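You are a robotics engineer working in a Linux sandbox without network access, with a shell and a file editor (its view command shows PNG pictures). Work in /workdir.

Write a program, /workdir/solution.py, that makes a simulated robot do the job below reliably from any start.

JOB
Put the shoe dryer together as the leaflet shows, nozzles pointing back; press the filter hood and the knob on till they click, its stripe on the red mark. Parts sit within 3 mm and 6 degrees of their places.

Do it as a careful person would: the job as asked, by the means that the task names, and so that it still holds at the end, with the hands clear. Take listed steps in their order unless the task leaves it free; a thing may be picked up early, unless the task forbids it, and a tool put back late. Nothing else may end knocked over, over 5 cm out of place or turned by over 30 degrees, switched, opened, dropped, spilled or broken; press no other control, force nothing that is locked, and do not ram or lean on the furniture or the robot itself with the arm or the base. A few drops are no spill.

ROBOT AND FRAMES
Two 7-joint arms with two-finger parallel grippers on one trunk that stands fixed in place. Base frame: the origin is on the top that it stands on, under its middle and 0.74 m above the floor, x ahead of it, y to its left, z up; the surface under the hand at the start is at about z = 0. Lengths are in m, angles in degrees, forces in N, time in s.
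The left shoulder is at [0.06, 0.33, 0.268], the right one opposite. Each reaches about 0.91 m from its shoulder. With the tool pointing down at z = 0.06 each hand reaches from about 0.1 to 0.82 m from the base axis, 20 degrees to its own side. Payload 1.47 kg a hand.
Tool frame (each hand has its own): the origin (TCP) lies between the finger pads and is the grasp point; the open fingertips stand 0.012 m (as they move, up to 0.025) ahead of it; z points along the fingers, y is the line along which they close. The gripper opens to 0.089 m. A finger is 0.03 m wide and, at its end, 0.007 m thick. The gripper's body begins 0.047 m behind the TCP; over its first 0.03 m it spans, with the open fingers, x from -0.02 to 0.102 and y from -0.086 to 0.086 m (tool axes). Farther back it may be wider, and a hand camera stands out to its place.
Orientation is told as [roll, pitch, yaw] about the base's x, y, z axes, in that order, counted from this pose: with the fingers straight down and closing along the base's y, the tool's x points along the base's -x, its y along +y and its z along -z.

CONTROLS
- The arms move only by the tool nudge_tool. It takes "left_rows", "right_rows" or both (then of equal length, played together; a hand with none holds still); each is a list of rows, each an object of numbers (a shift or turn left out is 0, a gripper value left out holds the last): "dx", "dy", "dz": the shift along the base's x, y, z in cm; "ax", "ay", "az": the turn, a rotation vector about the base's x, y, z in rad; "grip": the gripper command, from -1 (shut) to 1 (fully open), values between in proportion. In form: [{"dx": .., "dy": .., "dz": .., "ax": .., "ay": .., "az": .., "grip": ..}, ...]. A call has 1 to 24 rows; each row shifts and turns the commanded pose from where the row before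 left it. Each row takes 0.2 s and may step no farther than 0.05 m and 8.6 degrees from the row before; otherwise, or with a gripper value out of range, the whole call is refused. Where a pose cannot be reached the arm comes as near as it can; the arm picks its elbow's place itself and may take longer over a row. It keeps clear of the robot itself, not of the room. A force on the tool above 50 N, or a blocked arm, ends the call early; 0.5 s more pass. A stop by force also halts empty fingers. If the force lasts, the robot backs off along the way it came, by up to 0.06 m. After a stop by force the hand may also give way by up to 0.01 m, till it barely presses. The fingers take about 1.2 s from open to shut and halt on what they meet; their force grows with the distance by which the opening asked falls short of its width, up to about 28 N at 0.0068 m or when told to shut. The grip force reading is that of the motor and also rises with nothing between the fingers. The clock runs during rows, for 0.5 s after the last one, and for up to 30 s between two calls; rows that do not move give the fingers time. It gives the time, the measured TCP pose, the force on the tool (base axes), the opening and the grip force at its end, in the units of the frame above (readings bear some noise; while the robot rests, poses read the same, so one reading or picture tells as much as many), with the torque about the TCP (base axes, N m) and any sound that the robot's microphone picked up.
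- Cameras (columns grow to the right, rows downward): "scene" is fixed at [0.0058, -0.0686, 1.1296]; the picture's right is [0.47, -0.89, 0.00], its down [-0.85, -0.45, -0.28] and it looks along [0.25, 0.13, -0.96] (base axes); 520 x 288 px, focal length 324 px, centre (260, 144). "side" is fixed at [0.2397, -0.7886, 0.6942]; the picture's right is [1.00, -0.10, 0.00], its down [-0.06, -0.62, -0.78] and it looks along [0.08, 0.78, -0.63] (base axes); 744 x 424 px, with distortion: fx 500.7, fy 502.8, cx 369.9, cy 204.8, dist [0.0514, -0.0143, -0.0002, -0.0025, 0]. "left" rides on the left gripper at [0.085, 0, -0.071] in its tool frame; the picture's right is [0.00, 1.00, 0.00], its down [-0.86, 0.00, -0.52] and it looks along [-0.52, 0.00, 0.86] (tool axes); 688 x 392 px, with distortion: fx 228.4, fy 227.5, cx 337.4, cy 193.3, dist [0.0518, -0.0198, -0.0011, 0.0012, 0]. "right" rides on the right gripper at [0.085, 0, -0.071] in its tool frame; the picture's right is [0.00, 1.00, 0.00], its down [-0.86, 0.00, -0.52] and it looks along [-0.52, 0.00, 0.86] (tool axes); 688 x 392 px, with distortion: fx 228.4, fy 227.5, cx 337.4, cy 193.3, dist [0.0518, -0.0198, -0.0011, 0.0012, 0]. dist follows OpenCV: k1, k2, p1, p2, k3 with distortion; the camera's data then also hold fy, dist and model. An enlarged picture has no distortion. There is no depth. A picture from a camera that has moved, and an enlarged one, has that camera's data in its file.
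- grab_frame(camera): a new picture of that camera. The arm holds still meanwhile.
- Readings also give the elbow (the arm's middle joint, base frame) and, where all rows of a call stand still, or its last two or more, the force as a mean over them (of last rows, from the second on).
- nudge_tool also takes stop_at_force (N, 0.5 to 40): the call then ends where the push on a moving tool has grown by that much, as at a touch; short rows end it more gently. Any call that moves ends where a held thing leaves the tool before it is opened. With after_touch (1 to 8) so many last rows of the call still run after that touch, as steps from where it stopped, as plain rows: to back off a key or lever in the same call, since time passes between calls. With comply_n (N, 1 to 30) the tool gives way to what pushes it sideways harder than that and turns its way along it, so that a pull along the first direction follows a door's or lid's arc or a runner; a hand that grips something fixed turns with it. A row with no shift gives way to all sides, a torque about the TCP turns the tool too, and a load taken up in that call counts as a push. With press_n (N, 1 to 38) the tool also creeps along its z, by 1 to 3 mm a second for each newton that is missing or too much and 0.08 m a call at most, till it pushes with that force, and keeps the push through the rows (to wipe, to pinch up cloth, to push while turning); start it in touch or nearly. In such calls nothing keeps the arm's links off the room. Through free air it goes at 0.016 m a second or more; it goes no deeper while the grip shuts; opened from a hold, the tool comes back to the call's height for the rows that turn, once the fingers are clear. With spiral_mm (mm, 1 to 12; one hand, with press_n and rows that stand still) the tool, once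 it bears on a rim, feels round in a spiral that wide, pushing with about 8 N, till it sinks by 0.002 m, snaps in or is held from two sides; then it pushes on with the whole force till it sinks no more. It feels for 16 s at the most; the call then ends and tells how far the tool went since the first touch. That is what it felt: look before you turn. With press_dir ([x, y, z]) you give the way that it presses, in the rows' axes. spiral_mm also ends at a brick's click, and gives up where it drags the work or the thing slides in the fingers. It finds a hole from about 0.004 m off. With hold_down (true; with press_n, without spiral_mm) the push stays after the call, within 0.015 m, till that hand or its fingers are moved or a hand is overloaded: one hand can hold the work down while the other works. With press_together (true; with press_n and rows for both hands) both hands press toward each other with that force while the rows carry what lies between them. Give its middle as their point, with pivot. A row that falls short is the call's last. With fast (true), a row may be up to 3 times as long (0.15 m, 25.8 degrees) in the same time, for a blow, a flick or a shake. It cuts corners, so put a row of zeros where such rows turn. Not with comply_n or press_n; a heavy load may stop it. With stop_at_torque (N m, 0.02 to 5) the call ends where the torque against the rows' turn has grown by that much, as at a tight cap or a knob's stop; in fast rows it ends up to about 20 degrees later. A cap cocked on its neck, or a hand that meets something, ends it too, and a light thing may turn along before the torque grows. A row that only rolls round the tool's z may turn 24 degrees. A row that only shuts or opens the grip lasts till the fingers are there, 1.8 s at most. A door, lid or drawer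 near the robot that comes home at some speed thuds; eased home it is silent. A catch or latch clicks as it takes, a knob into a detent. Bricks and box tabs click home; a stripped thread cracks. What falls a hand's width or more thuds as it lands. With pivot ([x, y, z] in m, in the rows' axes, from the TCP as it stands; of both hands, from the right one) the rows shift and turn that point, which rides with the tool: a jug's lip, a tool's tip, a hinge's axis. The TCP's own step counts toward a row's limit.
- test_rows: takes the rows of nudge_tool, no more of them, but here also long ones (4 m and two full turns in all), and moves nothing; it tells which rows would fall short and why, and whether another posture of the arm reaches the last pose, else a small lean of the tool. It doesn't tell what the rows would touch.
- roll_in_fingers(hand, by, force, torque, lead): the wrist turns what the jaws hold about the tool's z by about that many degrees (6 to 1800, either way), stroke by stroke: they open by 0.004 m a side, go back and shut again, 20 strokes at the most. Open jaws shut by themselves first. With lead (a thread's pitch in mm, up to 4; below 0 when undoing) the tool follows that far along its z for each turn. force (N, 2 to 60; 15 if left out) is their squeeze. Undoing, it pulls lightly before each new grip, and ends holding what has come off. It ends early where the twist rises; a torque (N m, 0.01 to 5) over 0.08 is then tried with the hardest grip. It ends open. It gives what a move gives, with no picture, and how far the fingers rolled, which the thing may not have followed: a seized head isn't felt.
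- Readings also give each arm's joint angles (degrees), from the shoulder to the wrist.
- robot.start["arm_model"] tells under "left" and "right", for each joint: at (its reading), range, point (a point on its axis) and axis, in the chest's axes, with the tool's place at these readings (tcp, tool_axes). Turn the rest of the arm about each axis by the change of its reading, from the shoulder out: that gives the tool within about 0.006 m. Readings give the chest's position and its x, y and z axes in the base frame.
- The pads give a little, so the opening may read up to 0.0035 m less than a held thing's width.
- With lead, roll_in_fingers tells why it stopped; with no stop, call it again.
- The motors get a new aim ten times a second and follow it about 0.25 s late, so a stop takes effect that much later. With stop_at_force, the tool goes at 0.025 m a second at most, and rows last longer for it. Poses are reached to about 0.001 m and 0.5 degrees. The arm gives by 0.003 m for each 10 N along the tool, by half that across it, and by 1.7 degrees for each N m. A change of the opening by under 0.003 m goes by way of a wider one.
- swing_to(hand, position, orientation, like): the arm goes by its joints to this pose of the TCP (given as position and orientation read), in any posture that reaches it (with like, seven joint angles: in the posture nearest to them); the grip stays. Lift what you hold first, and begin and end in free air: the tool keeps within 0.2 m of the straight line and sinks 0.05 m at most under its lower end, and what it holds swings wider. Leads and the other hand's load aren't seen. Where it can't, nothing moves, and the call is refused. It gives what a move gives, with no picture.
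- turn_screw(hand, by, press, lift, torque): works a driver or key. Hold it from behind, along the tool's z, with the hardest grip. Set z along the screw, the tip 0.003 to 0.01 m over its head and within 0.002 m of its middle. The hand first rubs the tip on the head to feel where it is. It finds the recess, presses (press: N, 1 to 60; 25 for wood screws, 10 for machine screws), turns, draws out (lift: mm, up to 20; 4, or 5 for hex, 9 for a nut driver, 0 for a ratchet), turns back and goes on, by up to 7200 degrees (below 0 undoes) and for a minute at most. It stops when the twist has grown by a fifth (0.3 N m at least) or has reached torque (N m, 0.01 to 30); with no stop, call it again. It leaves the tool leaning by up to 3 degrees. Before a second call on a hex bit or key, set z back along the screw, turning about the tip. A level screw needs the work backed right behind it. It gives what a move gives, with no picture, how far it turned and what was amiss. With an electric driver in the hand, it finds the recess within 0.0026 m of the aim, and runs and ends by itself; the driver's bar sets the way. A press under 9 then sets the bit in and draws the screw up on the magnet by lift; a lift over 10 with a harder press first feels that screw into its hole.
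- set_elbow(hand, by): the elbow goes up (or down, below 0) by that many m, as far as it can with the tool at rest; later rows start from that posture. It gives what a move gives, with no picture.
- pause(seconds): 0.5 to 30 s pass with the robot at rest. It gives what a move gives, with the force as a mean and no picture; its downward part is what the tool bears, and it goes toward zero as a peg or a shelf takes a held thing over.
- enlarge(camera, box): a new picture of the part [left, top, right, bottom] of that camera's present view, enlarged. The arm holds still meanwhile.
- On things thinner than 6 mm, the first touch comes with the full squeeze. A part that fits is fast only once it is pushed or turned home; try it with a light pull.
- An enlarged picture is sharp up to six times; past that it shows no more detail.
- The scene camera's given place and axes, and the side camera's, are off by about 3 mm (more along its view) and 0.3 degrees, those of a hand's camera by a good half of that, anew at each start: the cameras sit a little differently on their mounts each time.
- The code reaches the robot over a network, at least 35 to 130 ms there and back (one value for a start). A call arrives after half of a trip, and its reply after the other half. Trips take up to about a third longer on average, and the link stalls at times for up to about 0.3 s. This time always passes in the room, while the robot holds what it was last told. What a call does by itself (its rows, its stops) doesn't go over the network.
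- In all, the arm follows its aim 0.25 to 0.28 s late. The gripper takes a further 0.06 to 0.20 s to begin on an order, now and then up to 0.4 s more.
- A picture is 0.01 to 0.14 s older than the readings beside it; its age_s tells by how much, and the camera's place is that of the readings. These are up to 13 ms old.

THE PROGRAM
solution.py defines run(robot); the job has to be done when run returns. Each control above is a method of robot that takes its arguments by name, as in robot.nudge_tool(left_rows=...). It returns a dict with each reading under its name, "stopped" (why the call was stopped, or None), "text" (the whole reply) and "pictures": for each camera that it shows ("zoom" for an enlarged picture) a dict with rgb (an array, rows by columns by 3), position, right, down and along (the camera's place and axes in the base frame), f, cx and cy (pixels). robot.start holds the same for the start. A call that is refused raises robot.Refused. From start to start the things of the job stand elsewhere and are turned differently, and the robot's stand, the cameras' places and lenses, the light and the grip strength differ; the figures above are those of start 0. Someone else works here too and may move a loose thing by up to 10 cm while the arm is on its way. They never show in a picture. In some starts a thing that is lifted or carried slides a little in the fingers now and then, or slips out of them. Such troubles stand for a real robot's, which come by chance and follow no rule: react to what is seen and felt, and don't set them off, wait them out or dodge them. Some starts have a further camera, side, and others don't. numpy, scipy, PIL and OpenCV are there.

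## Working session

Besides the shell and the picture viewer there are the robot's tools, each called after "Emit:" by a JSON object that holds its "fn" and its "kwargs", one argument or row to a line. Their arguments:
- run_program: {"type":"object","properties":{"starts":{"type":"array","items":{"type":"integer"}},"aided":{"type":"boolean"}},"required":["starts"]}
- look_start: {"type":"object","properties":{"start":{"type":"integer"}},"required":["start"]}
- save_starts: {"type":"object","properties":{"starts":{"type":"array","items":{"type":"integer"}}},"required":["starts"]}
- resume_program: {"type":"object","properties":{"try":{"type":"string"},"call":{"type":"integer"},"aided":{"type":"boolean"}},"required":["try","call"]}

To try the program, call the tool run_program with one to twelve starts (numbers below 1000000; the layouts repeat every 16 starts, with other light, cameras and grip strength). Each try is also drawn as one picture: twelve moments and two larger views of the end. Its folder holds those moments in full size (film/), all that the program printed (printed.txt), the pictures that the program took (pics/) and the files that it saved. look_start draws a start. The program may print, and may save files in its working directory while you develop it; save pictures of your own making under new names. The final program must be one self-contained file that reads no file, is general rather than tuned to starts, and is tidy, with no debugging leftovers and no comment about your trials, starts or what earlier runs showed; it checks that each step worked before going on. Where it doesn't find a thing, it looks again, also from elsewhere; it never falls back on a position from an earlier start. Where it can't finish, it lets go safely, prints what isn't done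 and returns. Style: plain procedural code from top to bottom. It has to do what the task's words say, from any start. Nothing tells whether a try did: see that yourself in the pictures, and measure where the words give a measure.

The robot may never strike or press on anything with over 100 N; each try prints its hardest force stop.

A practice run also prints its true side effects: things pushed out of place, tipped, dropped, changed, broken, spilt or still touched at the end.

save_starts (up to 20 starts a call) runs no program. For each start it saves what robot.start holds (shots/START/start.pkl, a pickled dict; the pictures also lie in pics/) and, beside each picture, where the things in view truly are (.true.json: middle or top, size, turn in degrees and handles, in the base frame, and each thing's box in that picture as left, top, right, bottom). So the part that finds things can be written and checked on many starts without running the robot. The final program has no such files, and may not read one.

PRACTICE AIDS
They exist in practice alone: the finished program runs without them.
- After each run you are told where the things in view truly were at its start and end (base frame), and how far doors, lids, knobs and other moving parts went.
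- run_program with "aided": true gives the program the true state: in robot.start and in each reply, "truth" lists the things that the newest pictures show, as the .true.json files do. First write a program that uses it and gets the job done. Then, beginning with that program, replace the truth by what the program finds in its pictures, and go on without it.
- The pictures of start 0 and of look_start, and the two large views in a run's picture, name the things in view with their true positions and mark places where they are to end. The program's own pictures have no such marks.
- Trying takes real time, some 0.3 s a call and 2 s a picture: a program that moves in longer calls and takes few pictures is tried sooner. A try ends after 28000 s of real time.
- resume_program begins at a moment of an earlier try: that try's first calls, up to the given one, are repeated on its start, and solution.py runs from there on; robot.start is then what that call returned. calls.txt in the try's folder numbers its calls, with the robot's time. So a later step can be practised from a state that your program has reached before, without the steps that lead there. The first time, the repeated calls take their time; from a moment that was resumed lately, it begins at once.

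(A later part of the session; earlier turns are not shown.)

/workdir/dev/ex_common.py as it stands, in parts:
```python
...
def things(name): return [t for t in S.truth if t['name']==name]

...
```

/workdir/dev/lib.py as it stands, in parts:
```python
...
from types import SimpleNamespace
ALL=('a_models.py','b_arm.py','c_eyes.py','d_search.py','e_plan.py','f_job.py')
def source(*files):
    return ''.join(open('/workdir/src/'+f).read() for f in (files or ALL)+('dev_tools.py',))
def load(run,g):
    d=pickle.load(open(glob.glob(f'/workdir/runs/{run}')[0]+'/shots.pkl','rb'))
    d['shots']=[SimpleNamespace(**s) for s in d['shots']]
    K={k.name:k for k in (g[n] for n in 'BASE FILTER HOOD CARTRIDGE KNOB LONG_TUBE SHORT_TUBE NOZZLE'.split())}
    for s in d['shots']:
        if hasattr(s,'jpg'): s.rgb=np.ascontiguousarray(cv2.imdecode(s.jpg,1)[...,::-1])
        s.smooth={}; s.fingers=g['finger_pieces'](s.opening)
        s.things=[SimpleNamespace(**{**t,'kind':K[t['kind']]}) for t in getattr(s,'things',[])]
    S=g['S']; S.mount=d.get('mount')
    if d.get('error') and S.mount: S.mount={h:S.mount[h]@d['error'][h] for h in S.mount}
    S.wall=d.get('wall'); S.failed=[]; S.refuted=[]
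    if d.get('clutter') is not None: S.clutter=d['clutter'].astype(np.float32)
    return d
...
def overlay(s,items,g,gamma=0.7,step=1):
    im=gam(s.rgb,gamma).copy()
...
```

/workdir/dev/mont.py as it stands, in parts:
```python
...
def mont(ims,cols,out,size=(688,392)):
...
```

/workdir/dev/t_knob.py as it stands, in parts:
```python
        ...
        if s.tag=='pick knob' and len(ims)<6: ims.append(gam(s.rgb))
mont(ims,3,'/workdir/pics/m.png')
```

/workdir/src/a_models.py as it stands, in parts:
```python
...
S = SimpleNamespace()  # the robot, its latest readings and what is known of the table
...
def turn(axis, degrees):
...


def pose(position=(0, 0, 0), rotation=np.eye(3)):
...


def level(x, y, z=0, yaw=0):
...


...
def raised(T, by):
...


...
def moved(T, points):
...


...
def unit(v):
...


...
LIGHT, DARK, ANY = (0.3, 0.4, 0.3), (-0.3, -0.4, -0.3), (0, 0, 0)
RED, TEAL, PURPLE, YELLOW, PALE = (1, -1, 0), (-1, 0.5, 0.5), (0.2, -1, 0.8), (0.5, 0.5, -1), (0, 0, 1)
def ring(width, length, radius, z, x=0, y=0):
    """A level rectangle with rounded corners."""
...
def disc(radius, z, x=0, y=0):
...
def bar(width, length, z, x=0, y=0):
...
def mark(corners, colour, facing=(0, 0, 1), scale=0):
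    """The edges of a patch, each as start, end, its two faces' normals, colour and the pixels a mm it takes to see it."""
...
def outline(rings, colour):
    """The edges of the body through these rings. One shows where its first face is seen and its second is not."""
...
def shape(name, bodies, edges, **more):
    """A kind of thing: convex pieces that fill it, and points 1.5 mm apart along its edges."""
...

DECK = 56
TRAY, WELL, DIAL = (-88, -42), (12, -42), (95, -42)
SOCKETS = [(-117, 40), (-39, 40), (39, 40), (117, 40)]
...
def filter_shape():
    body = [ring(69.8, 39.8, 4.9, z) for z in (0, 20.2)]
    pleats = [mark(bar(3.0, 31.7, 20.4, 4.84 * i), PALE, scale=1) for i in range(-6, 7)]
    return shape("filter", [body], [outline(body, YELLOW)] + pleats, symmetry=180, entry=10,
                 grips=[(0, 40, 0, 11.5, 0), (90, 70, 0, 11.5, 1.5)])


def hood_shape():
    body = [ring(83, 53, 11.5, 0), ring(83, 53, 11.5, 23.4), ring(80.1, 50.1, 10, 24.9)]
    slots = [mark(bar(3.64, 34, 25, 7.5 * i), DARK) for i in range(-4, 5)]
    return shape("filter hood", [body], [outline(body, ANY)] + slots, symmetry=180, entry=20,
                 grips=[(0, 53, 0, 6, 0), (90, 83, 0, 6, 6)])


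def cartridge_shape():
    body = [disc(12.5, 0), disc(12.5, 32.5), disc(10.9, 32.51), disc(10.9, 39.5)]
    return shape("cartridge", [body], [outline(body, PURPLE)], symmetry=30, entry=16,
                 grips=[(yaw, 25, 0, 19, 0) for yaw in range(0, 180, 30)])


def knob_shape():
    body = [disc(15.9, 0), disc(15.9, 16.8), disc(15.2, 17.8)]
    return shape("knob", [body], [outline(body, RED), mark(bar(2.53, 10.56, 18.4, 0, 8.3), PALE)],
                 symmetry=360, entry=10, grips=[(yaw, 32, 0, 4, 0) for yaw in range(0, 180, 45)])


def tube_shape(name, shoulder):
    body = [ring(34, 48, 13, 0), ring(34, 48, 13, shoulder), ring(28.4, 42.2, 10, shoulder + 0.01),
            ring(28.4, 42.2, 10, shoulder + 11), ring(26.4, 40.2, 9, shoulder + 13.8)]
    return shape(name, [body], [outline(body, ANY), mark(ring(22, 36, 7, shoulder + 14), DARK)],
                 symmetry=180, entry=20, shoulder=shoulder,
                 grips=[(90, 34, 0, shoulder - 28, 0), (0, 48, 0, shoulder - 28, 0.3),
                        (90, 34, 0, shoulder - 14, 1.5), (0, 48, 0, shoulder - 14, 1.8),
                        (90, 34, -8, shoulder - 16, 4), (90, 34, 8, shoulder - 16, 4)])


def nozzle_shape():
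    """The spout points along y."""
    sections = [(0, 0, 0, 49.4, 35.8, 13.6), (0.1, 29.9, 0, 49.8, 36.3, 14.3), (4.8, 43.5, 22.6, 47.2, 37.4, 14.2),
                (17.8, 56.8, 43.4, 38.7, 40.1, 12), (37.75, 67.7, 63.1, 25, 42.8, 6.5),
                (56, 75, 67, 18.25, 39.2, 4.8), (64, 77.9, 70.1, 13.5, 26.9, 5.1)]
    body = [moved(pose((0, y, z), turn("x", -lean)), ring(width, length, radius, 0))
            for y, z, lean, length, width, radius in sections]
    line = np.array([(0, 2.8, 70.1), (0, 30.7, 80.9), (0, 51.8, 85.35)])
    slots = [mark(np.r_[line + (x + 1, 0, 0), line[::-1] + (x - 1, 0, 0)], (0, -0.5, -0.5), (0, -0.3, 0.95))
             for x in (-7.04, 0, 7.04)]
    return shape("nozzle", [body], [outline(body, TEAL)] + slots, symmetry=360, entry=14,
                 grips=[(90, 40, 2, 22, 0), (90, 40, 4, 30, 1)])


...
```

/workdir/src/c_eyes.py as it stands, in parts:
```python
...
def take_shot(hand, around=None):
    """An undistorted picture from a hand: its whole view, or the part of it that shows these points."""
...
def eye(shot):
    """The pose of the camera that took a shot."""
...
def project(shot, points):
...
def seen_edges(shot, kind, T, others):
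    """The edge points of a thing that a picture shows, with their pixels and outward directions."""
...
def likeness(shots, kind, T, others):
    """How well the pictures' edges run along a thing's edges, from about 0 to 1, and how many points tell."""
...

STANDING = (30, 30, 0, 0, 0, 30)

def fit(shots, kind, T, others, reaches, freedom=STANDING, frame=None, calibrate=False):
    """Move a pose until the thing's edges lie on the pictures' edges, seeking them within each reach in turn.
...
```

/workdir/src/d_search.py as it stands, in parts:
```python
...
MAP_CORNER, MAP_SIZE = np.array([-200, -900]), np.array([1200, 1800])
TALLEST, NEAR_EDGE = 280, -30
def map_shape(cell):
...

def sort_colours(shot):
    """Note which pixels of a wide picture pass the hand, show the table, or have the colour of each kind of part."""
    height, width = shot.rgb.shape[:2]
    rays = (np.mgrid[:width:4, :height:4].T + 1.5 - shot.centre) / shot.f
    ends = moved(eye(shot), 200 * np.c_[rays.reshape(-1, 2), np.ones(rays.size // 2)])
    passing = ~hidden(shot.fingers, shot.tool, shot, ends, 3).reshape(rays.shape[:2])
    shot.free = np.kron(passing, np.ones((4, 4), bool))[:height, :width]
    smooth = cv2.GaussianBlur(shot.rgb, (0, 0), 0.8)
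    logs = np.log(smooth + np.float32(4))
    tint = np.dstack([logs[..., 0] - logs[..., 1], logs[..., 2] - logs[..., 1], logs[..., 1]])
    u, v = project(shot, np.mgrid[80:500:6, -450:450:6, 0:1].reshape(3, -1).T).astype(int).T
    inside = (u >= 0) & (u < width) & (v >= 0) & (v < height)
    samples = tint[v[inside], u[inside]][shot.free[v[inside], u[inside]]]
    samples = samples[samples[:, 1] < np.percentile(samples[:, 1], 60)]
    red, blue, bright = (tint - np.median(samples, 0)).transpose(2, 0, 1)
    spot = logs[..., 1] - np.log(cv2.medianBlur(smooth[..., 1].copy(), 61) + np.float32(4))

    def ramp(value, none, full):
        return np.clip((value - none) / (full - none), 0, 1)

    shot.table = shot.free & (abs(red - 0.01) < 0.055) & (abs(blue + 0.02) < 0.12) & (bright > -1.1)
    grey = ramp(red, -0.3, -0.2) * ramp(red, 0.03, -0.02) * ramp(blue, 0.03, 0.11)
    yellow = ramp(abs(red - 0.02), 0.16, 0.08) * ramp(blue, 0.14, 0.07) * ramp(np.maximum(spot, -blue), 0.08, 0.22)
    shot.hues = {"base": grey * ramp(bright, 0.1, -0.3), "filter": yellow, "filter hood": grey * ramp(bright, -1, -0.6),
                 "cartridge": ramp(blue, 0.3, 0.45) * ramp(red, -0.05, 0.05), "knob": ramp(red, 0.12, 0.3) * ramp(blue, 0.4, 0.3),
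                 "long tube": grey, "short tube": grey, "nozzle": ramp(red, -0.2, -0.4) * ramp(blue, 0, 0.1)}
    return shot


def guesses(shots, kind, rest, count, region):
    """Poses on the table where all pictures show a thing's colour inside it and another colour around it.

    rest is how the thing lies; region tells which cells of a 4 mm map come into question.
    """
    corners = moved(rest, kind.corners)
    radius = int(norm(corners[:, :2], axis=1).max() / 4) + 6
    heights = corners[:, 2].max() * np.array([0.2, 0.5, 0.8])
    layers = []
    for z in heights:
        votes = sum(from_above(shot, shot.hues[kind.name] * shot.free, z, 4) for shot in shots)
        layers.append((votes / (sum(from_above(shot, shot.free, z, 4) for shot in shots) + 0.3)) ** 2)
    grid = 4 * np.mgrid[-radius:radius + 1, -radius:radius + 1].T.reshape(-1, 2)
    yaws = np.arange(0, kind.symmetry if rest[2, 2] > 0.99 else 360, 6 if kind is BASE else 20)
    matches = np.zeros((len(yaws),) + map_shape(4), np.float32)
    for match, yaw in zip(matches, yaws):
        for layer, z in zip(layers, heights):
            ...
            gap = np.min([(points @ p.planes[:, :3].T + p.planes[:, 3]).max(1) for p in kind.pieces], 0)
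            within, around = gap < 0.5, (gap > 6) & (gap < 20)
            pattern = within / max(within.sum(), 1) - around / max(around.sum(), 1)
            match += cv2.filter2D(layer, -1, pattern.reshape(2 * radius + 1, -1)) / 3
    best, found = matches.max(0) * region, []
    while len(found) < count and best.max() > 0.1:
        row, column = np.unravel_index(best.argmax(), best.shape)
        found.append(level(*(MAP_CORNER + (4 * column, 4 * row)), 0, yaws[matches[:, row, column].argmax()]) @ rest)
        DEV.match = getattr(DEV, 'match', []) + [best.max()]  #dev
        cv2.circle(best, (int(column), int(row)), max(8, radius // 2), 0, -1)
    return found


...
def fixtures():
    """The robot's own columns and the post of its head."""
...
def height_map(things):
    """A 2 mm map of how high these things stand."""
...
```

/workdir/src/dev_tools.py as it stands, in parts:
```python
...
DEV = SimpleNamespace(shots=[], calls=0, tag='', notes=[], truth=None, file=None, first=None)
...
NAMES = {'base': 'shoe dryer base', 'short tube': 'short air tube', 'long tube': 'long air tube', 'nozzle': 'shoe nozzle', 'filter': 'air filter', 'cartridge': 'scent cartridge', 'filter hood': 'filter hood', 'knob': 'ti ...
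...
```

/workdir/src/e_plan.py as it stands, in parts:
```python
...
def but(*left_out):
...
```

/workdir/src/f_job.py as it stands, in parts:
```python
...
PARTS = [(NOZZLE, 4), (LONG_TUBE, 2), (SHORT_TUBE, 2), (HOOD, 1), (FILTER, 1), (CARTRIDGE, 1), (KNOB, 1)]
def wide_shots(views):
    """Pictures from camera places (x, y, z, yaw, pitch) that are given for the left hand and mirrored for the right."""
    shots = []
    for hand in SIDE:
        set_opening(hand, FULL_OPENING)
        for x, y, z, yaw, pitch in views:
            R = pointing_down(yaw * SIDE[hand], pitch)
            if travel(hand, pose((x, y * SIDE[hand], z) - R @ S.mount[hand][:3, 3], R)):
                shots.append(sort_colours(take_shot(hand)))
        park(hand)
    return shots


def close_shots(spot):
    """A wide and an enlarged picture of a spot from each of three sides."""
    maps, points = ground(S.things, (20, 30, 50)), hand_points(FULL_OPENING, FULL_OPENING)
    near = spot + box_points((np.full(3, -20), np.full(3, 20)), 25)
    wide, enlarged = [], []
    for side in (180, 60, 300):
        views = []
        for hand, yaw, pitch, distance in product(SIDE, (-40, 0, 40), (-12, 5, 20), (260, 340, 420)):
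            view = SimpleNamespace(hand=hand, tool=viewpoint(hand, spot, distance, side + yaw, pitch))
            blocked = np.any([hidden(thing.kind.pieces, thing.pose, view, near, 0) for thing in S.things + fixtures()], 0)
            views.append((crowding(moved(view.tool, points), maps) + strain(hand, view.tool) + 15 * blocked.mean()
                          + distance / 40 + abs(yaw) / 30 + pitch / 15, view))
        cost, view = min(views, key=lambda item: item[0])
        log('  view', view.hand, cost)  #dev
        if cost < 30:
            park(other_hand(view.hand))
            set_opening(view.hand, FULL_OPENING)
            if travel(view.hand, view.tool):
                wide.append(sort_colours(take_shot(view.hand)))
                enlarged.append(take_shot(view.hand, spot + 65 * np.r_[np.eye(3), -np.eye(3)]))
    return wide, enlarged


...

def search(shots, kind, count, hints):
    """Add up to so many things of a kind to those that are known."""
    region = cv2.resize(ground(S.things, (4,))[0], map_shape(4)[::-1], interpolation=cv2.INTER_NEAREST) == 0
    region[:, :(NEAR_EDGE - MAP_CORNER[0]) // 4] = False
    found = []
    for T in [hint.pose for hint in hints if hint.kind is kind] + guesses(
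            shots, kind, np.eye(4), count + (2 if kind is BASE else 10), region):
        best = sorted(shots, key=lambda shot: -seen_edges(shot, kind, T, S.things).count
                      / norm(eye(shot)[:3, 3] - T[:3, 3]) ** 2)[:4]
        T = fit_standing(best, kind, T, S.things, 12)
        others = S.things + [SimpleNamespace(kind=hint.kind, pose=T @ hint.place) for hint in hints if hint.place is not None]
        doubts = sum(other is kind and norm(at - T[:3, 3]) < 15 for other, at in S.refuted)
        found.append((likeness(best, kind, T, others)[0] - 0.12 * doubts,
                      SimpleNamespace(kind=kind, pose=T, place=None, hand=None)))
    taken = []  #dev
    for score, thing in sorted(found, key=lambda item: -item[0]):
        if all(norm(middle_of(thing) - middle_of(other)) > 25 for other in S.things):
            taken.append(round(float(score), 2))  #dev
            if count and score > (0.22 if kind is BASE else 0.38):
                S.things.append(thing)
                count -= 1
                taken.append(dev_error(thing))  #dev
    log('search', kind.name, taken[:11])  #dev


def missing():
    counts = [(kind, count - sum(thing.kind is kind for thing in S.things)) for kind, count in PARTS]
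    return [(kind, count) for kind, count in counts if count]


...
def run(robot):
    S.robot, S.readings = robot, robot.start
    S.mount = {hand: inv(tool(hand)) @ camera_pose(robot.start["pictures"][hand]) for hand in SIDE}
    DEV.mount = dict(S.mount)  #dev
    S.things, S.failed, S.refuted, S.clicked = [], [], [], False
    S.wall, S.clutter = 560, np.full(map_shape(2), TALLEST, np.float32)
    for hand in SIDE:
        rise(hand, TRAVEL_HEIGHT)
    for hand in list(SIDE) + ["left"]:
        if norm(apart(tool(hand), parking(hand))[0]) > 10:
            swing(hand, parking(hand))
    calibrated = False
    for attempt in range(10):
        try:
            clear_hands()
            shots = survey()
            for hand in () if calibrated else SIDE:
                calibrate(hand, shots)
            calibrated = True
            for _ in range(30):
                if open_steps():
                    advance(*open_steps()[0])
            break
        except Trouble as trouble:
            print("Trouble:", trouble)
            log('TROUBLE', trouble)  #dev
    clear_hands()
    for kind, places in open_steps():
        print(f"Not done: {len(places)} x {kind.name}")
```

Emit:
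{"fn": "run_program", "kwargs": {
  "starts": [25,23,27],
  "aided": true
}}

```text
start 25: the program ran to its end; ended at 776 s after 503 calls; force stops 0; side effects: none; picture: runs/016_start25/film.png
truly, at the start (base frame, m): shoe dryer base middle [0.35, 0.045, 0.038], turned -90.0 degrees; short air tube middle [0.48, 0.292, 0.045], turned -12.0 degrees; shoe nozzle middle [0.379, 0.394, 0.043], turned 123.0 degrees; long air tube middle [0.487, 0.182, 0.07], turned 9.0 degrees; shoe nozzle middle [0.165, 0.205, 0.043], turned 99.0 degrees; long air tube middle [0.322, -0.163, 0.07], turned -133.0 degrees; shoe nozzle middle [0.177, 0.117, 0.043], turned -89.0 degrees; short air tube middle [0.341, -0.39, 0.045], turned 103.0 degrees; shoe nozzle middle [0.513, -0.295, 0.043], turned -179.0 degrees; air filter middle [0.342, 0.278, 0.01], turned -68.0 degrees; scent cartridge middle [0.391, -0.225, 0.02], turned 94.0 degrees; filter hood middle [0.263, 0.257, 0.013], turned -92.0 degrees; timer knob middle [0.194, -0.209, 0.009], turned 155.0 degrees; leaflet middle [0.639, 0.072, 0.133], turned -89.0 degrees
truly, at the end (base frame, m): shoe dryer base middle [0.35, 0.045, 0.038], turned -90.0 degrees; short air tube middle [0.39, 0.227, 0.024], turned -78.0 degrees; shoe nozzle middle [0.487, 0.325, 0.02], turned 58.0 degrees; long air tube middle [0.522, 0.173, 0.02], turned 1.0 degrees; shoe nozzle middle [0.124, 0.189, 0.02], turned -151.0 degrees; long air tube middle [0.206, -0.193, 0.017], turned 70.0 degrees; shoe nozzle middle [0.138, -0.072, 0.032], turned -48.0 degrees; short air tube middle [0.357, -0.273, 0.017], turned 82.0 degrees; shoe nozzle middle [0.487, -0.245, 0.02], turned -84.0 degrees; air filter middle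 [0.33, 0.377, 0.01], turned -129.0 degrees; scent cartridge middle [0.388, -0.226, 0.02], turned 94.0 degrees; filter hood middle [0.335, 0.075, 0.08], turned -87.0 degrees; timer knob middle [0.154, -0.195, 0.009], turned 152.0 degrees; end cap middle [0.285, -0.61, 0.095], turned 90.0 degrees; leaflet middle [0.64, 0.072, 0.133], turned -89.0 degrees; shaft spacer middle [0.285, -0.63, 0.095], turned 90.0 degrees
short air tube [0.39, 0.227, 0.024] -78.0 90
shoe nozzle [0.487, 0.325, 0.02] 58.0 89
long air tube [0.522, 0.173, 0.02] 1.0 90
shoe nozzle [0.124, 0.189, 0.02] -151.0 89
long air tube [0.206, -0.193, 0.017] 70.0 90
shoe nozzle [0.138, -0.072, 0.032] -48.0 136
short air tube [0.357, -0.273, 0.017] 82.0 90
shoe nozzle [0.487, -0.245, 0.02] -84.0 89
air filter [0.33, 0.377, 0.01] -129.0 0
scent cartridge [0.388, -0.226, 0.02] 94.0 0
filter hood [0.335, 0.075, 0.08] -87.0 26
timer knob [0.154, -0.195, 0.009] 152.0 0

start 23: the program ran to its end; ended at 743 s after 482 calls; force stops 0; side effects: none; picture: runs/016_start23/film.png
truly, at the start (base frame, m): shoe dryer base middle [0.34, 0.033, 0.038], turned 173.0 degrees; short air tube middle [0.193, 0.278, 0.045], turned -8.0 degrees; shoe nozzle middle [0.109, 0.209, 0.043], turned 95.0 degrees; long air tube middle [0.386, 0.436, 0.07], turned 157.0 degrees; shoe nozzle middle [0.43, 0.32, 0.043], turned 153.0 degrees; long air tube middle [0.598, -0.209, 0.07], turned 134.0 degrees; shoe nozzle middle [0.43, -0.199, 0.043], turned 177.0 degrees; short air tube middle [0.354, -0.149, 0.045], turned -109.0 degrees; shoe nozzle middle [0.311, -0.308, 0.043], turned -174.0 degrees; air filter middle [0.429, 0.214, 0.01], turned 158.0 degrees; scent cartridge middle [0.275, -0.149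, 0.02], turned 36.0 degrees; filter hood middle [0.3, 0.38, 0.013], turned 84.0 degrees; timer knob middle [0.162, -0.178, 0.009], turned -26.0 degrees; leaflet middle [0.629, 0.077, 0.133], turned -92.0 degrees; new brush middle [0.41, -0.465, 0.063], turned 0.0 degrees
truly, at the end (base frame, m): shoe dryer base middle [0.34, 0.033, 0.038], turned 173.0 degrees; short air tube middle [0.174, 0.163, 0.017], turned -13.0 degrees; shoe nozzle middle [0.045, 0.205, 0.025], turned 99.0 degrees; long air tube middle [0.306, 0.203, 0.017], turned -32.0 degrees; shoe nozzle middle [0.366, 0.177, 0.02], turned -66.0 degrees; long air tube middle [0.6, -0.211, 0.07], turned 133.0 degrees; shoe nozzle middle [0.538, -0.266, 0.02], turned -98.0 degrees; short air tube middle [0.351, -0.094, 0.045], turned -109.0 degrees; shoe nozzle middle [0.295, -0.273, 0.02], turned 0.0 degrees; air filter middle [0.422, 0.162, 0.01], turned -175.0 degrees; scent cartridge middle [0.304, -0.119, 0.013], turned 139.0 degrees; filter hood middle [0.249, 0.378, 0.013], turned 60.0 degrees; timer knob middle [0.216, -0.051, 0.016], turned -91.0 degrees; lint filter middle [0.266, 0.735, 0.096], turned -90.0 degrees; wall brush middle [0.336, 0.735, 0.096], turned -90.0 degrees; wall brush middle [0.186, 0.735, 0.096], turned -90.0 degrees
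short air tube [0.174, 0.163, 0.017] -13.0 90
shoe nozzle [0.045, 0.205, 0.025] 99.0 60
long air tube [0.306, 0.203, 0.017] -32.0 90
shoe nozzle [0.366, 0.177, 0.02] -66.0 89
long air tube [0.6, -0.211, 0.07] 133.0 0
shoe nozzle [0.538, -0.266, 0.02] -98.0 89
short air tube [0.351, -0.094, 0.045] -109.0 0
shoe nozzle [0.295, -0.273, 0.02] 0.0 89
air filter [0.422, 0.162, 0.01] -175.0 0
scent cartridge [0.304, -0.119, 0.013] 139.0 90
filter hood [0.249, 0.378, 0.013] 60.0 0
timer knob [0.216, -0.051, 0.016] -91.0 90

start 27: the program crashed; ended at 582 s after 350 calls; force stops 1, the hardest at 50 N; side effects: none; picture: runs/016_start27/film.png
truly, at the start (base frame, m): shoe dryer base middle [0.226, 0.06, 0.038], turned 134.0 degrees; short air tube middle [0.446, 0.177, 0.045], turned 103.0 degrees; shoe nozzle middle [0.134, 0.497, 0.043], turned 23.0 degrees; long air tube middle [0.45, 0.085, 0.07], turned -170.0 degrees; shoe nozzle middle [0.318, 0.338, 0.043], turned 9.0 degrees; long air tube middle [0.282, -0.188, 0.07], turned 155.0 degrees; shoe nozzle middle [0.446, -0.008, 0.043], turned -177.0 degrees; short air tube middle [0.566, -0.155, 0.045], turned 14.0 degrees; shoe nozzle middle [0.385, -0.239, 0.043], turned 23.0 degrees; air filter middle [0.209, 0.353, 0.01], turned -60.0 degrees; scent cartridge middle [0.203, -0.187, 0.02], turned -121.0 degrees; filter hood middle [0.528, 0.453, 0.013], turned -6.0 degrees; timer knob middle [0.307, -0.313, 0.009], turned 138.0 degrees; leaflet middle [0.629, 0.11, 0.133], turned -88.0 degrees; new brush middle [0.41, -0.415, 0.063], turned 0.0 degrees; wheel cradle middle [0.41, -0.415, 0.013], turned -90.0 degrees
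truly, at the end (base frame, m): shoe dryer base middle [0.226, 0.06, 0.038], turned 134.0 degrees; short air tube middle [0.437, 0.234, 0.017], turned -83.0 degrees; shoe nozzle middle [0.072, 0.456, 0.02], turned -48.0 degrees; long air tube middle [0.456, 0.118, 0.017], turned -116.0 degrees; shoe nozzle middle [0.289, 0.675, 0.025], turned -1.0 degrees; long air tube middle [0.286, -0.19, 0.07], turned 162.0 degrees; shoe nozzle middle [0.449, -0.037, 0.025], turned -175.0 degrees; short air tube middle [0.566, -0.155, 0.045], turned 14.0 degrees; shoe nozzle middle [0.397, -0.082, 0.02], turned -50.0 degrees; air filter middle [0.209, 0.353, 0.01], turned -60.0 degrees; scent cartridge middle [0.25, -0.103, 0.013], turned -119.0 degrees; filter hood middle [0.447, 0.424, 0.013], turned 41.0 degrees; timer knob middle [0.36, -0.312, 0.009], turned -62.0 degrees; lint filter middle [0.266, 0.785, 0.096], turned -90.0 degrees; wall brush middle [0.336, 0.785, 0.096], turned -90.0 degrees; wall brush middle [0.186, 0.785, 0.096], turned -90.0 degrees
short air tube [0.437, 0.234, 0.017] -83.0 90
shoe nozzle [0.072, 0.456, 0.02] -48.0 89
long air tube [0.456, 0.118, 0.017] -116.0 90
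shoe nozzle [0.289, 0.675, 0.025] -1.0 60
Traceback (most recent call last):
  File "solution.py", line 1379, in run
    dev_run(robot); dev_final()
    ~~~~~~~^^^^^^^
  File "solution.py", line 1333, in run
    close_shots(1000 * np.array(t['centre']) + rng.normal(0, 4, 3))
    ~~~~~~~~~~~^^^^^^^^^^^^^^^^^^^^^^^^^^^^^^^^^^^^^^^^^^^^^^^^^^^^
  File "solution.py", line 888, in close_shots
    wide.append(sort_colours(take_shot(view.hand)))
                ~~~~~~~~~~~~^^^^^^^^^^^^^^^^^^^^^^
  File "solution.py", line 609, in sort_colours
    samples = samples[samples[:, 1] < np.percentile(samples[:, 1], 60)]
                                      ~~~~~~~~~~~~~^^^^^^^^^^^^^^^^^^^
IndexError: index -1 is out of bounds for axis 0 with size 0
```

```bash
cd /workdir; grep -B3 -A2 -E "above|force on the tool|blocked" runs/016_start27/log.txt | tr -s ' ' | cut -c1-250 | head -20; cd dev; cat > t_close.py <<'E'
from lib import *
exec(source())
d=load(sys.argv[1],globals())
ims=[]
for s in d['shots']:
    if s.tag.startswith('close') and s.f>300 and any(k in s.tag for k in sys.argv[2].split(',')):
        im=overlay(s,[],globals())[:,120:568]; cv2.putText(im,s.tag,(5,15),0,0.5,(255,255,0),1); ims.append(cv2.resize(im,None,fx=.75,fy=.75,interpolation=cv2.INTER_AREA))
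mont(ims,6,'/workdir/pics/m.png')
E
python t_close.py 016_start25 a,e
```

```text
[195 355s] travel left h 194 stops 1 hit 0 [ -0. 5. -15. 117. 2. 58. 159.]
[199 363s] look [-1.9 0.3 -0.2] 0.89 672 roomy True E(0 0 -1|1)
[204 370s] closed 52.8 26.7 [-0.1 0.5 -0. ] 0.9 E(0 0 -1|1)
[207 377s] nudge_tool the left wrist leant on something, up to 63 N | hardest press of base, trunk or arm so far: 48 N | stopped in row 10 (left hand): the force on the tool passed its limit at 50 N (the readings are from after the stop); the command
[208 378s] nudge_tool the left wrist leant on something, up to 7 N | heard: thud | hardest press of base, trunk or arm so far: 48 N
[208 378s] dropped filter hood
```

View /workdir/pics/m.png

```text
read_image /workdir/pics/m.png failed: ret.returncode=1, ret.stderr=b'convert: the picture is 4128x1960 pixels; each side may be at most 4096\n'
```

```bash
cd /workdir/dev; cat mont.py; python - <<'E'
import cv2
im=cv2.imread('/workdir/pics/m.png'); cv2.imwrite('/workdir/pics/m.png',cv2.resize(im,None,fx=.48,fy=.48,interpolation=cv2.INTER_AREA))
E
```

```text
import sys,pickle,cv2,numpy as np
def mont(ims,cols,out,size=(688,392)):
    ims=[cv2.resize(np.ascontiguousarray(i),size,interpolation=cv2.INTER_AREA) if i.shape[1::-1]!=size else i for i in ims]
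    while len(ims)%cols: ims.append(np.zeros_like(ims[0]))
    cv2.imwrite(out,np.vstack([np.hstack(ims[i:i+cols]) for i in range(0,len(ims),cols)])[...,::-1])
if __name__=='__main__':
    d=pickle.load(open(sys.argv[1],'rb'))['shots']
    idx=eval(sys.argv[2]); cols=int(sys.argv[3]) if len(sys.argv)>3 else 2
    g=float(sys.argv[4]) if len(sys.argv)>4 else 1
    print(len(d),[(i,d[i]['tag']) for i in idx])
    mont([(255*(d[i]['pic']['rgb']/255.)**g).astype(np.uint8) for i in idx],cols,'/workdir/pics/m.png')
```

View /workdir/pics/m.png

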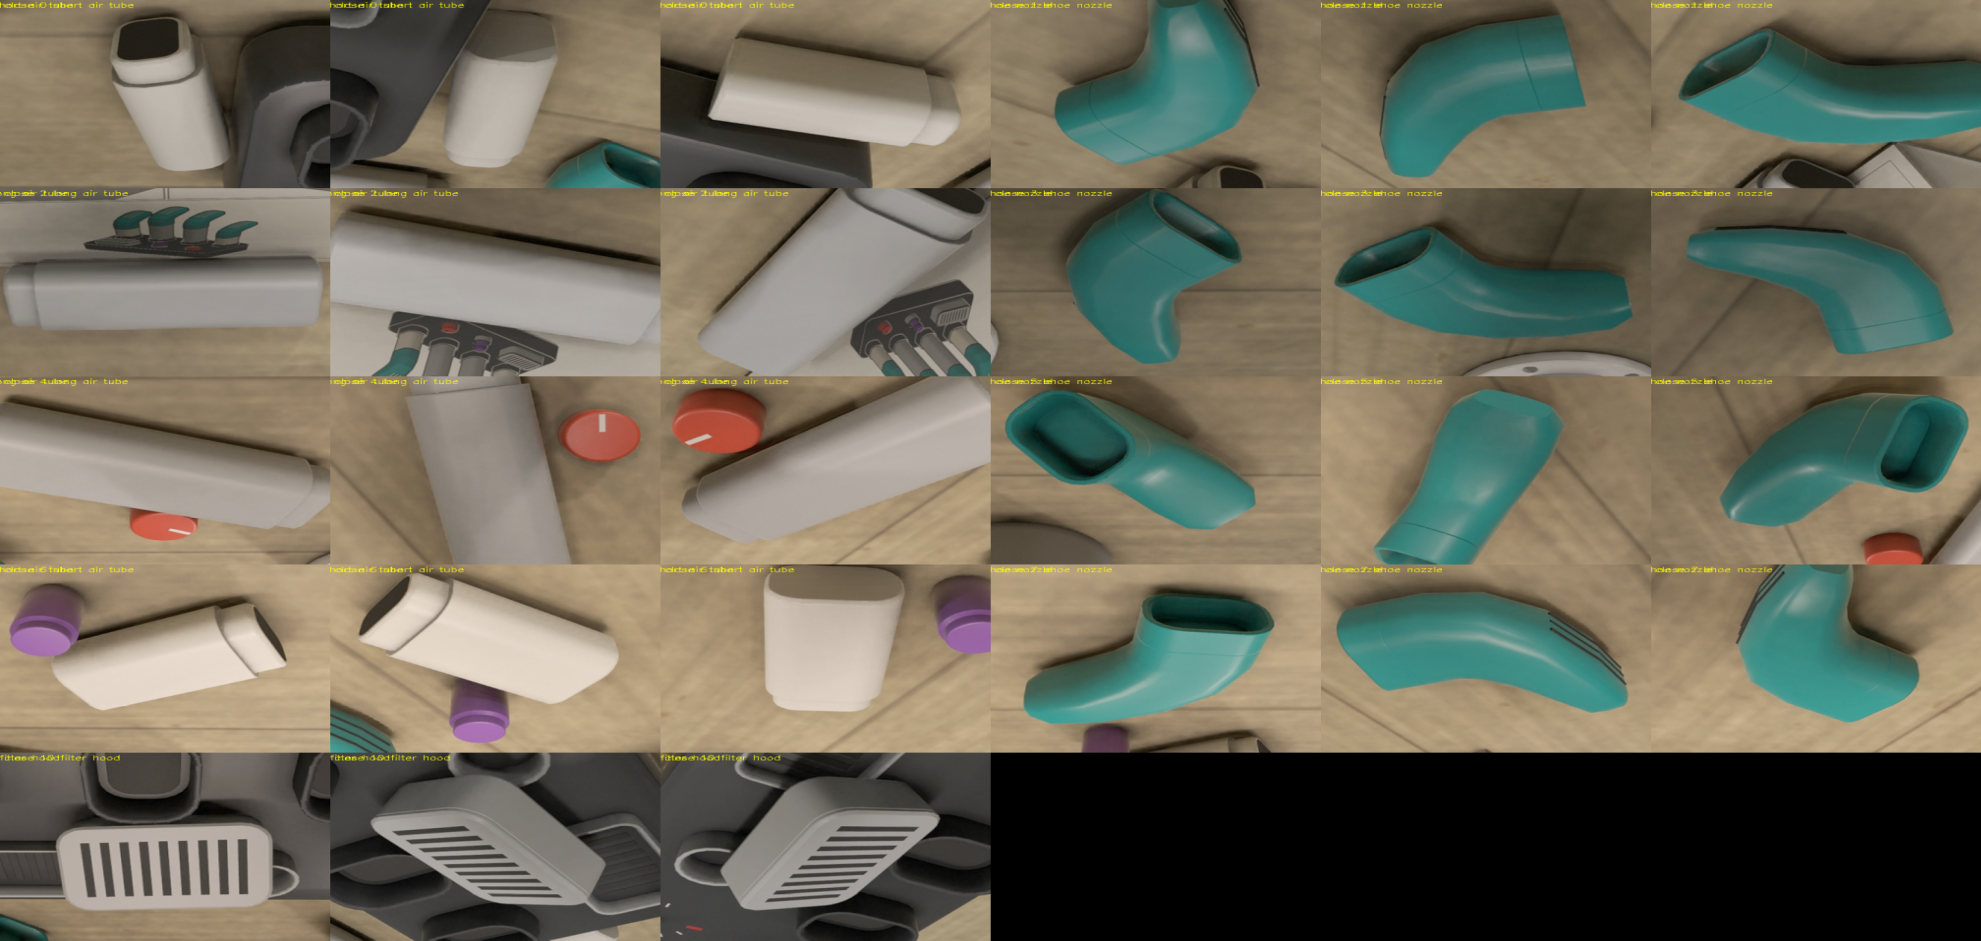

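```bash
cd /workdir/dev; sed -i "s|mont(ims,6,'/workdir/pics/m.png')|mont(ims,6,'/workdir/pics/m.png',(336,294))|" t_close.py; python t_close.py 016_start23 knob,cartridge
```

```text
(no output)
```

View /workdir/pics/m.png

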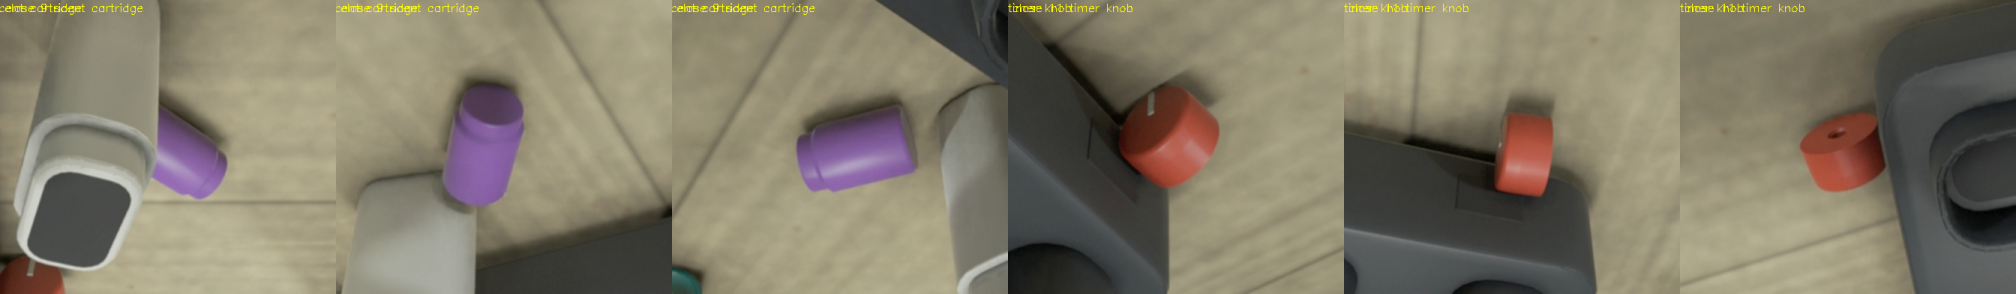

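```bash
cd /workdir/src; python - <<'E'
def sub(f,a,b,n=1):
    s=open(f).read(); assert s.count(a)==1,(f,a,s.count(a))
    open(f,'w').write(s.replace(a,b))
A='a_models.py'
sub(A,'''DECK = 56
''','''def rests(sides):
    """The ways in which a prism can rest, each as a tip about x after a turn about its own axis."""
    return [(0, 0)] + [(90, spin) for spin in range(0, 360, 360 // sides)] + [(180, 0)]


def resting(kind, tip, spin):
    """The pose of a part that rests like this on the table, with its middle over the origin."""
    T = pose(rotation=turn("x", tip) @ turn("z", spin))
    return level(*-moved(T, kind.middle)[:2], -moved(T, kind.corners)[:, 2].min()) @ T


DECK = 56
''')
sub(A,'symmetry=180, entry=10,\n','symmetry=180, entry=10, rests=rests(4),\n')
sub(A,'''    return shape("filter hood", [body], [outline(body, ANY)] + slots, symmetry=180, entry=20,
''','''    hollow = mark(ring(78, 48, 9, 0)[::-1], DARK, (0, 0, -1))
    return shape("filter hood", [body], [outline(body, ANY), hollow] + slots, symmetry=180, entry=20, rests=rests(4),
''')
sub(A,'symmetry=30, entry=16,\n','symmetry=30, entry=16, rests=rests(12),\n')
sub(A,'''    return shape("knob", [body], [outline(body, RED), mark(bar(2.53, 10.56, 18.4, 0, 8.3), PALE)],
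                 symmetry=360, entry=10, grips''','''    stripe, hole = mark(bar(2.53, 10.56, 18.4, 0, 8.3), PALE), mark(disc(4, 0)[::-1], DARK, (0, 0, -1))
    return shape("knob", [body], [outline(body, RED), stripe, hole], symmetry=360, entry=10, rests=rests(8),
                 grips''')
sub(A,'symmetry=180, entry=20, shoulder=shoulder,','symmetry=180, entry=20, rests=rests(4), shoulder=shoulder,')
sub(A,'''    return shape("nozzle", [body], [outline(body, TEAL)] + slots, symmetry=360, entry=14,
''','''    socket = mark(ring(30.5, 44.5, 11, 0)[::-1], DARK, (0, 0, -1))
    return shape("nozzle", [body], [outline(body, TEAL), socket] + slots, symmetry=360, entry=14,
                 rests=[(0, 0), (30, 0), (-60, 0), (90, 90), (90, 270), (100, 0), (136, 0), (162, 0)],
''')
D='d_search.py'
sub(D,'''def sort_colours(shot):
    """Note which pixels of a wide picture pass the hand, show the table, or have the colour of each kind of part."""
''','''def sort_colours(shot, overview):
    """Note which pixels of a wide picture pass the hand, show the table, or have the colour of each kind of part.

    Colours are taken relative to the table's, which an overview shows.
    """
''')
sub(D,'''    u, v = project(shot, np.mgrid[80:500:6, -450:450:6, 0:1].reshape(3, -1).T).astype(int).T
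    inside = (u >= 0) & (u < width) & (v >= 0) & (v < height)
    samples = tint[v[inside], u[inside]][shot.free[v[inside], u[inside]]]
    samples = samples[samples[:, 1] < np.percentile(samples[:, 1], 60)]
    red, blue, bright = (tint - np.median(samples, 0)).transpose(2, 0, 1)
''','''    if overview:
        u, v = project(shot, np.mgrid[80:500:6, -450:450:6, 0:1].reshape(3, -1).T).astype(int).T
        inside = (u >= 0) & (u < width) & (v >= 0) & (v < height)
        samples = tint[v[inside], u[inside]][shot.free[v[inside], u[inside]]]
        S.tint[shot.hand] = np.median(samples[samples[:, 1] < np.percentile(samples[:, 1], 60)], 0)
    red, blue, bright = (tint - S.tint[shot.hand]).transpose(2, 0, 1)
''')
sub(D,'''    heights = corners[:, 2].max() * np.array([0.2, 0.5, 0.8])
''','''    heights = corners[:, 2].min() + np.ptp(corners[:, 2]) * np.array([0.2, 0.5, 0.8])
''')
sub(D,"        DEV.match = getattr(DEV, 'match', []) + [best.max()]  #dev\n","")
F='f_job.py'
sub(F,'sort_colours(take_shot(hand)))','sort_colours(take_shot(hand), True))')
sub(F,'sort_colours(take_shot(view.hand)))','sort_colours(take_shot(view.hand), False))')
sub(F,'spot + 65 * np.r_','spot + radius * np.r_')
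sub(F,'def close_shots(spot):','def close_shots(spot, radius):')
sub(F,'''def missing():''','''def fallen_poses(wide, sharp, kind, count, region):
    """Poses in which a part may lie, any way up, on the table or on the base. The likeliest come first, with their scores."""
    deck = cv2.resize(height_map([S.base]), map_shape(4)[::-1], interpolation=cv2.INTER_NEAREST) > 0
    taken = cv2.resize(height_map(but(S.base) + fixtures()), map_shape(4)[::-1], interpolation=cv2.INTER_NEAREST) > 0
    found = []
    for (tip, spin), (floor, cells) in product(kind.rests, ((0, ~deck), (DECK + 10, deck))):
        if spin < kind.symmetry and (region & cells).any():
            for T in guesses(wide, kind, raised(resting(kind, tip, spin), floor), count, region & cells & ~taken):
                middle = pose(moved(T, kind.middle))
                shots = best_shots(sharp, kind, T)
                for yaw in (0, 180):
                    at = fit(shots, kind, middle @ level(0, 0, 0, yaw) @ inv(middle) @ T, S.things, (12, 6), (30, 30, 3, 2, 2, 30), middle)
                    at = fit(shots, kind, at, S.things, (10, 5, 3), LYING, middle)
                    found.append((likeness(shots, kind, at, S.things)[0], at))
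    return sorted(found, key=lambda item: -item[0])


def missing():''')
sub(F,'''        best = sorted(shots, key=lambda shot: -seen_edges(shot, kind, T, S.things).count
                      / norm(eye(shot)[:3, 3] - T[:3, 3]) ** 2)[:4]
''','''        best = best_shots(shots, kind, T)
''')
sub(F,'''def search(shots''','''def best_shots(shots, kind, T):
    return sorted(shots, key=lambda shot: -seen_edges(shot, kind, T, S.things).count / norm(eye(shot)[:3, 3] - T[:3, 3]) ** 2)[:4]


def search(shots''')
sub(F,'S.things, S.failed, S.refuted, S.clicked = [], [], [], False','S.things, S.failed, S.refuted, S.tint, S.clicked = [], [], [], {}, False')
sub('c_eyes.py','STANDING = (30, 30, 0, 0, 0, 30)','STANDING, LYING = (30, 30, 0, 0, 0, 30), (30, 30, 10, 10, 10, 30)')
E
cd ../dev; sed -i "s/S.failed=\[\]; S.refuted=\[\]/S.failed=[]; S.refuted=[]; S.tint={}/" lib.py
cat > t_fall.py <<'E'
from lib import *
exec(source())
K={v:k for k,v in NAMES.items()}; KIND={k.name:k for k,_ in PARTS}
def errs(kind,T,truth):
    m=moved(T,kind.middle); ts=[t for t in truth if t['name']==NAMES[kind.name]]
    t=min(ts,key=lambda t:norm(1000*np.array(t['centre'])-m))
    return '%d/%d:%d'%(norm(1000*np.array(t['centre'])-m),np.degrees(np.arccos(np.clip(T[2,2],-1,1))),t['tilt'])
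for run in sys.argv[2:]:
    d=load(run,globals())
    wide=[sort_colours(s,True) for s in d['shots'] if s.tag=='after']
    S.things=wide[0].things; S.base=S.things[0]
    truth=[t for s in wide for t in s.truth]
    cells=MAP_CORNER+4*np.indices(map_shape(4))[::-1].transpose(1,2,0)
    table=(cells[...,0]>NEAR_EDGE)&(cells[...,0]<S.wall)
    ims=[]
    if 'c' in sys.argv[1]:
      for tag in sorted({s.tag for s in d['shots'] if s.tag.startswith('close')}):
        ss=[s for s in d['shots'] if s.tag==tag]; kind=KIND[K[tag.split(' ',2)[2]]]
        w=[sort_colours(s,False) for s in ss[::2]]; z=ss[1::2]
        if not z: continue
        # spot from the rays through the picture centres
        A=np.zeros((3,3)); b=np.zeros(3)
        for s in z:
            r=unit(eye(s)[:3,:3]@np.r_[(np.array([344,196])-s.centre)/s.f,1]); P=np.eye(3)-np.outer(r,r); A+=P; b+=P@eye(s)[:3,3]
        spot=np.linalg.solve(A,b); t0=time.time()
        f=fallen_poses(w,z,kind,1,table&(norm(cells-spot[:2],axis=2)<50))
        print(run,tag,len(z),'%.0fs'%(time.time()-t0),[(round(float(s),2),errs(kind,T,truth)) for s,T in f[:6]])
        if f:
            T=fit(z,kind,f[0][1],S.things,(3,2,1.5),LYING)
            ims+=[overlay(s,[(kind,T,S.things,(255,0,255))],globals())[:,120:568] for s in z[:2]]
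      mont(ims,6,f'/workdir/pics/m{run[-2:]}.png',(336,294))
    if 'w' in sys.argv[1]:
      for kind,_ in PARTS:
        t0=time.time(); f=fallen_poses(wide,wide,kind,4,table); out=[]
        for s,T in f:
            if all(norm(moved(T,kind.middle)-moved(U,kind.middle))>45 for _,U in out): out.append((s,T))
        print(run,kind.name,'%.0fs'%(time.time()-t0),len(f),[(round(float(s),2),errs(kind,T,truth)) for s,T in out[:6]])
E
(python t_fall.py cw 016_start25 > /tmp/a.txt 2>&1 &  python t_fall.py cw 016_start23 > /tmp/b.txt 2>&1; wait); cat /tmp/a.txt /tmp/b.txt | tr -d "'" | cut -c5-
```

```text
start25 close 0 short air tube 3 4s [(0.7, 0/89:90), (0.35, 2/84:90), (0.27, 73/108:90), (0.26, 6/89:90), (0.25, 21/175:90), (0.25, 21/175:90)]
start25 close 1 shoe nozzle 3 5s [(0.58, 0/89:89), (0.18, 7/91:89), (0.17, 23/142:89), (0.17, 6/102:89), (0.16, 49/43:89), (0.16, 19/163:89)]
start25 close 10 filter hood 3 2s [(0.93, 0/26:26), (0.93, 0/26:26), (0.26, 10/90:26), (0.24, 4/169:26), (0.24, 4/169:26), (0.11, 31/95:26)]
start25 close 2 long air tube 3 2s [(0.67, 0/89:90), (0.46, 5/90:90), (0.45, 1/88:90), (0.38, 5/88:90), (0.05, 57/174:90), (0.05, 57/174:90)]
start25 close 3 shoe nozzle 3 5s [(0.59, 0/88:89), (0.23, 5/120:89), (0.21, 2/82:89), (0.2, 2/97:89), (0.2, 17/153:89), (0.19, 7/114:89)]
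start25 close 4 long air tube 3 2s [(0.74, 0/90:90), (0.51, 0/87:90), (0.47, 5/90:90), (0.27, 2/87:90), (0.08, 67/178:90), (0.08, 67/178:90)]
start25 close 5 shoe nozzle 3 5s [(0.83, 1/136:136), (0.83, 1/136:136), (0.83, 1/136:136), (0.33, 4/133:136), (0.25, 7/145:136), (0.16, 6/53:136)]
start25 close 6 short air tube 3 2s [(0.78, 0/89:90), (0.45, 1/86:90), (0.41, 4/91:90), (0.37, 6/90:90), (0.22, 23/164:90), (0.22, 23/164:90)]
start25 close 7 shoe nozzle 3 4s [(0.7, 0/88:89), (0.28, 17/96:89), (0.23, 16/134:89), (0.23, 23/96:89), (0.22, 3/90:89), (0.19, 4/83:89)]
start25 nozzle 10s 64 [(0.89, 1/137:136), (0.67, 1/87:89), (0.58, 1/90:89), (0.5, 1/88:89), (0.22, 48/38:136), (0.17, 51/20:89)]
start25 long tube 6s 64 [(0.6, 5/89:90), (0.6, 1/89:90), (0.5, 797/98:90), (0.45, 599/173:90), (0.45, 180/99:90), (0.35, 565/88:90)]
start25 short tube 5s 64 [(0.63, 0/88:90), (0.53, 1/89:90), (0.47, 175/89:90), (0.43, 266/170:90), (0.32, 170/89:90), (0.24, 242/172:90)]
start25 filter hood 6s 64 [(0.89, 1/25:26), (0.34, 170/80:26), (0.29, 356/109:26), (0.2, 282/91:26), (0.17, 753/176:26), (0.16, 142/159:26)]
start25 filter 3s 32 [(0.83, 6/9:0), (0.35, 1183/87:0), (0.24, 1118/94:0), (0.2, 1232/89:0), (0.2, 1081/83:0)]
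start25 cartridge 2s 20 [(0.73, 2/177:0), (0.41, 1047/108:0), (0.02, 1066/179:0)]
start25 knob 9s 80 [(0.85, 1/9:0), (0.38, 512/87:0), (0.33, 572/17:0), (0.16, 362/173:0), (0.12, 409/176:0)]
start23 close 0 short air tube 3 3s [(0.75, 0/90:90), (0.6, 3/91:90), (0.47, 0/84:90), (0.36, 2/93:90), (0.27, 11/166:90), (0.27, 11/166:90)]
start23 close 1 shoe nozzle 3 5s [(0.83, 0/59:60), (0.25, 1/148:60), (0.24, 1/33:60), (0.2, 18/117:60), (0.2, 16/159:60), (0.19, 8/129:60)]
start23 close 11 timer knob 3 8s [(0.78, 1/89:90), (0.73, 1/89:90), (0.73, 1/90:90), (0.73, 1/89:90), (0.73, 1/89:90), (0.73, 1/89:90)]
start23 close 2 long air tube 3 2s [(0.74, 0/89:90), (0.44, 0/87:90), (0.34, 1/91:90), (0.28, 1/85:90), (0.17, 70/2:90), (0.17, 70/2:90)]
start23 close 3 shoe nozzle 3 5s [(0.74, 0/89:89), (0.17, 16/92:89), (0.16, 21/82:89), (0.16, 24/155:89), (0.15, 3/92:89), (0.15, 4/60:89)]
start23 close 5 shoe nozzle 3 5s [(0.63, 0/88:89), (0.21, 16/132:89), (0.18, 3/87:89), (0.17, 22/148:89), (0.17, 16/95:89), (0.15, 4/83:89)]
start23 close 7 shoe nozzle 3 4s [(0.77, 0/89:89), (0.24, 12/134:89), (0.21, 22/157:89), (0.21, 6/100:89), (0.19, 2/73:89), (0.18, 14/125:89)]
start23 close 9 scent cartridge 3 1s [(0.6, 0/89:90), (0.51, 1/89:90), (0.34, 11/167:90), (0.34, 11/167:90), (0.31, 15/12:90), (0.31, 15/12:90)]
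start23 nozzle 11s 64 [(0.65, 14/93:89), (0.6, 1/86:89), (0.5, 3/89:89), (0.5, 2/62:60), (0.22, 48/25:60)]
start23 long tube 6s 56 [(0.65, 2/88:90), (0.57, 2/0:0), (0.52, 712/92:0), (0.42, 424/90:0), (0.41, 170/80:90), (0.41, 276/177:0)]
start23 short tube 5s 64 [(0.59, 4/4:0), (0.57, 1/90:90), (0.52, 222/78:90), (0.49, 121/97:90), (0.35, 274/179:0), (0.33, 157/90:90)]
start23 filter hood 6s 64 [(0.83, 0/1:0), (0.31, 489/84:0), (0.19, 234/157:0), (0.18, 171/102:0), (0.18, 412/78:0), (0.15, 204/99:0)]
start23 filter 3s 32 [(0.89, 8/165:0), (0.29, 960/83:0), (0.18, 876/97:0), (0.17, 939/90:0), (0.16, 1014/87:0)]
start23 cartridge 2s 12 [(0.61, 1/87:90), (0.29, 942/176:90)]
start23 knob 9s 80 [(0.38, 936/102:90), (0.37, 624/19:90), (0.33, 661/11:90), (0.19, 444/83:90), (0.15, 492/175:90)]
```

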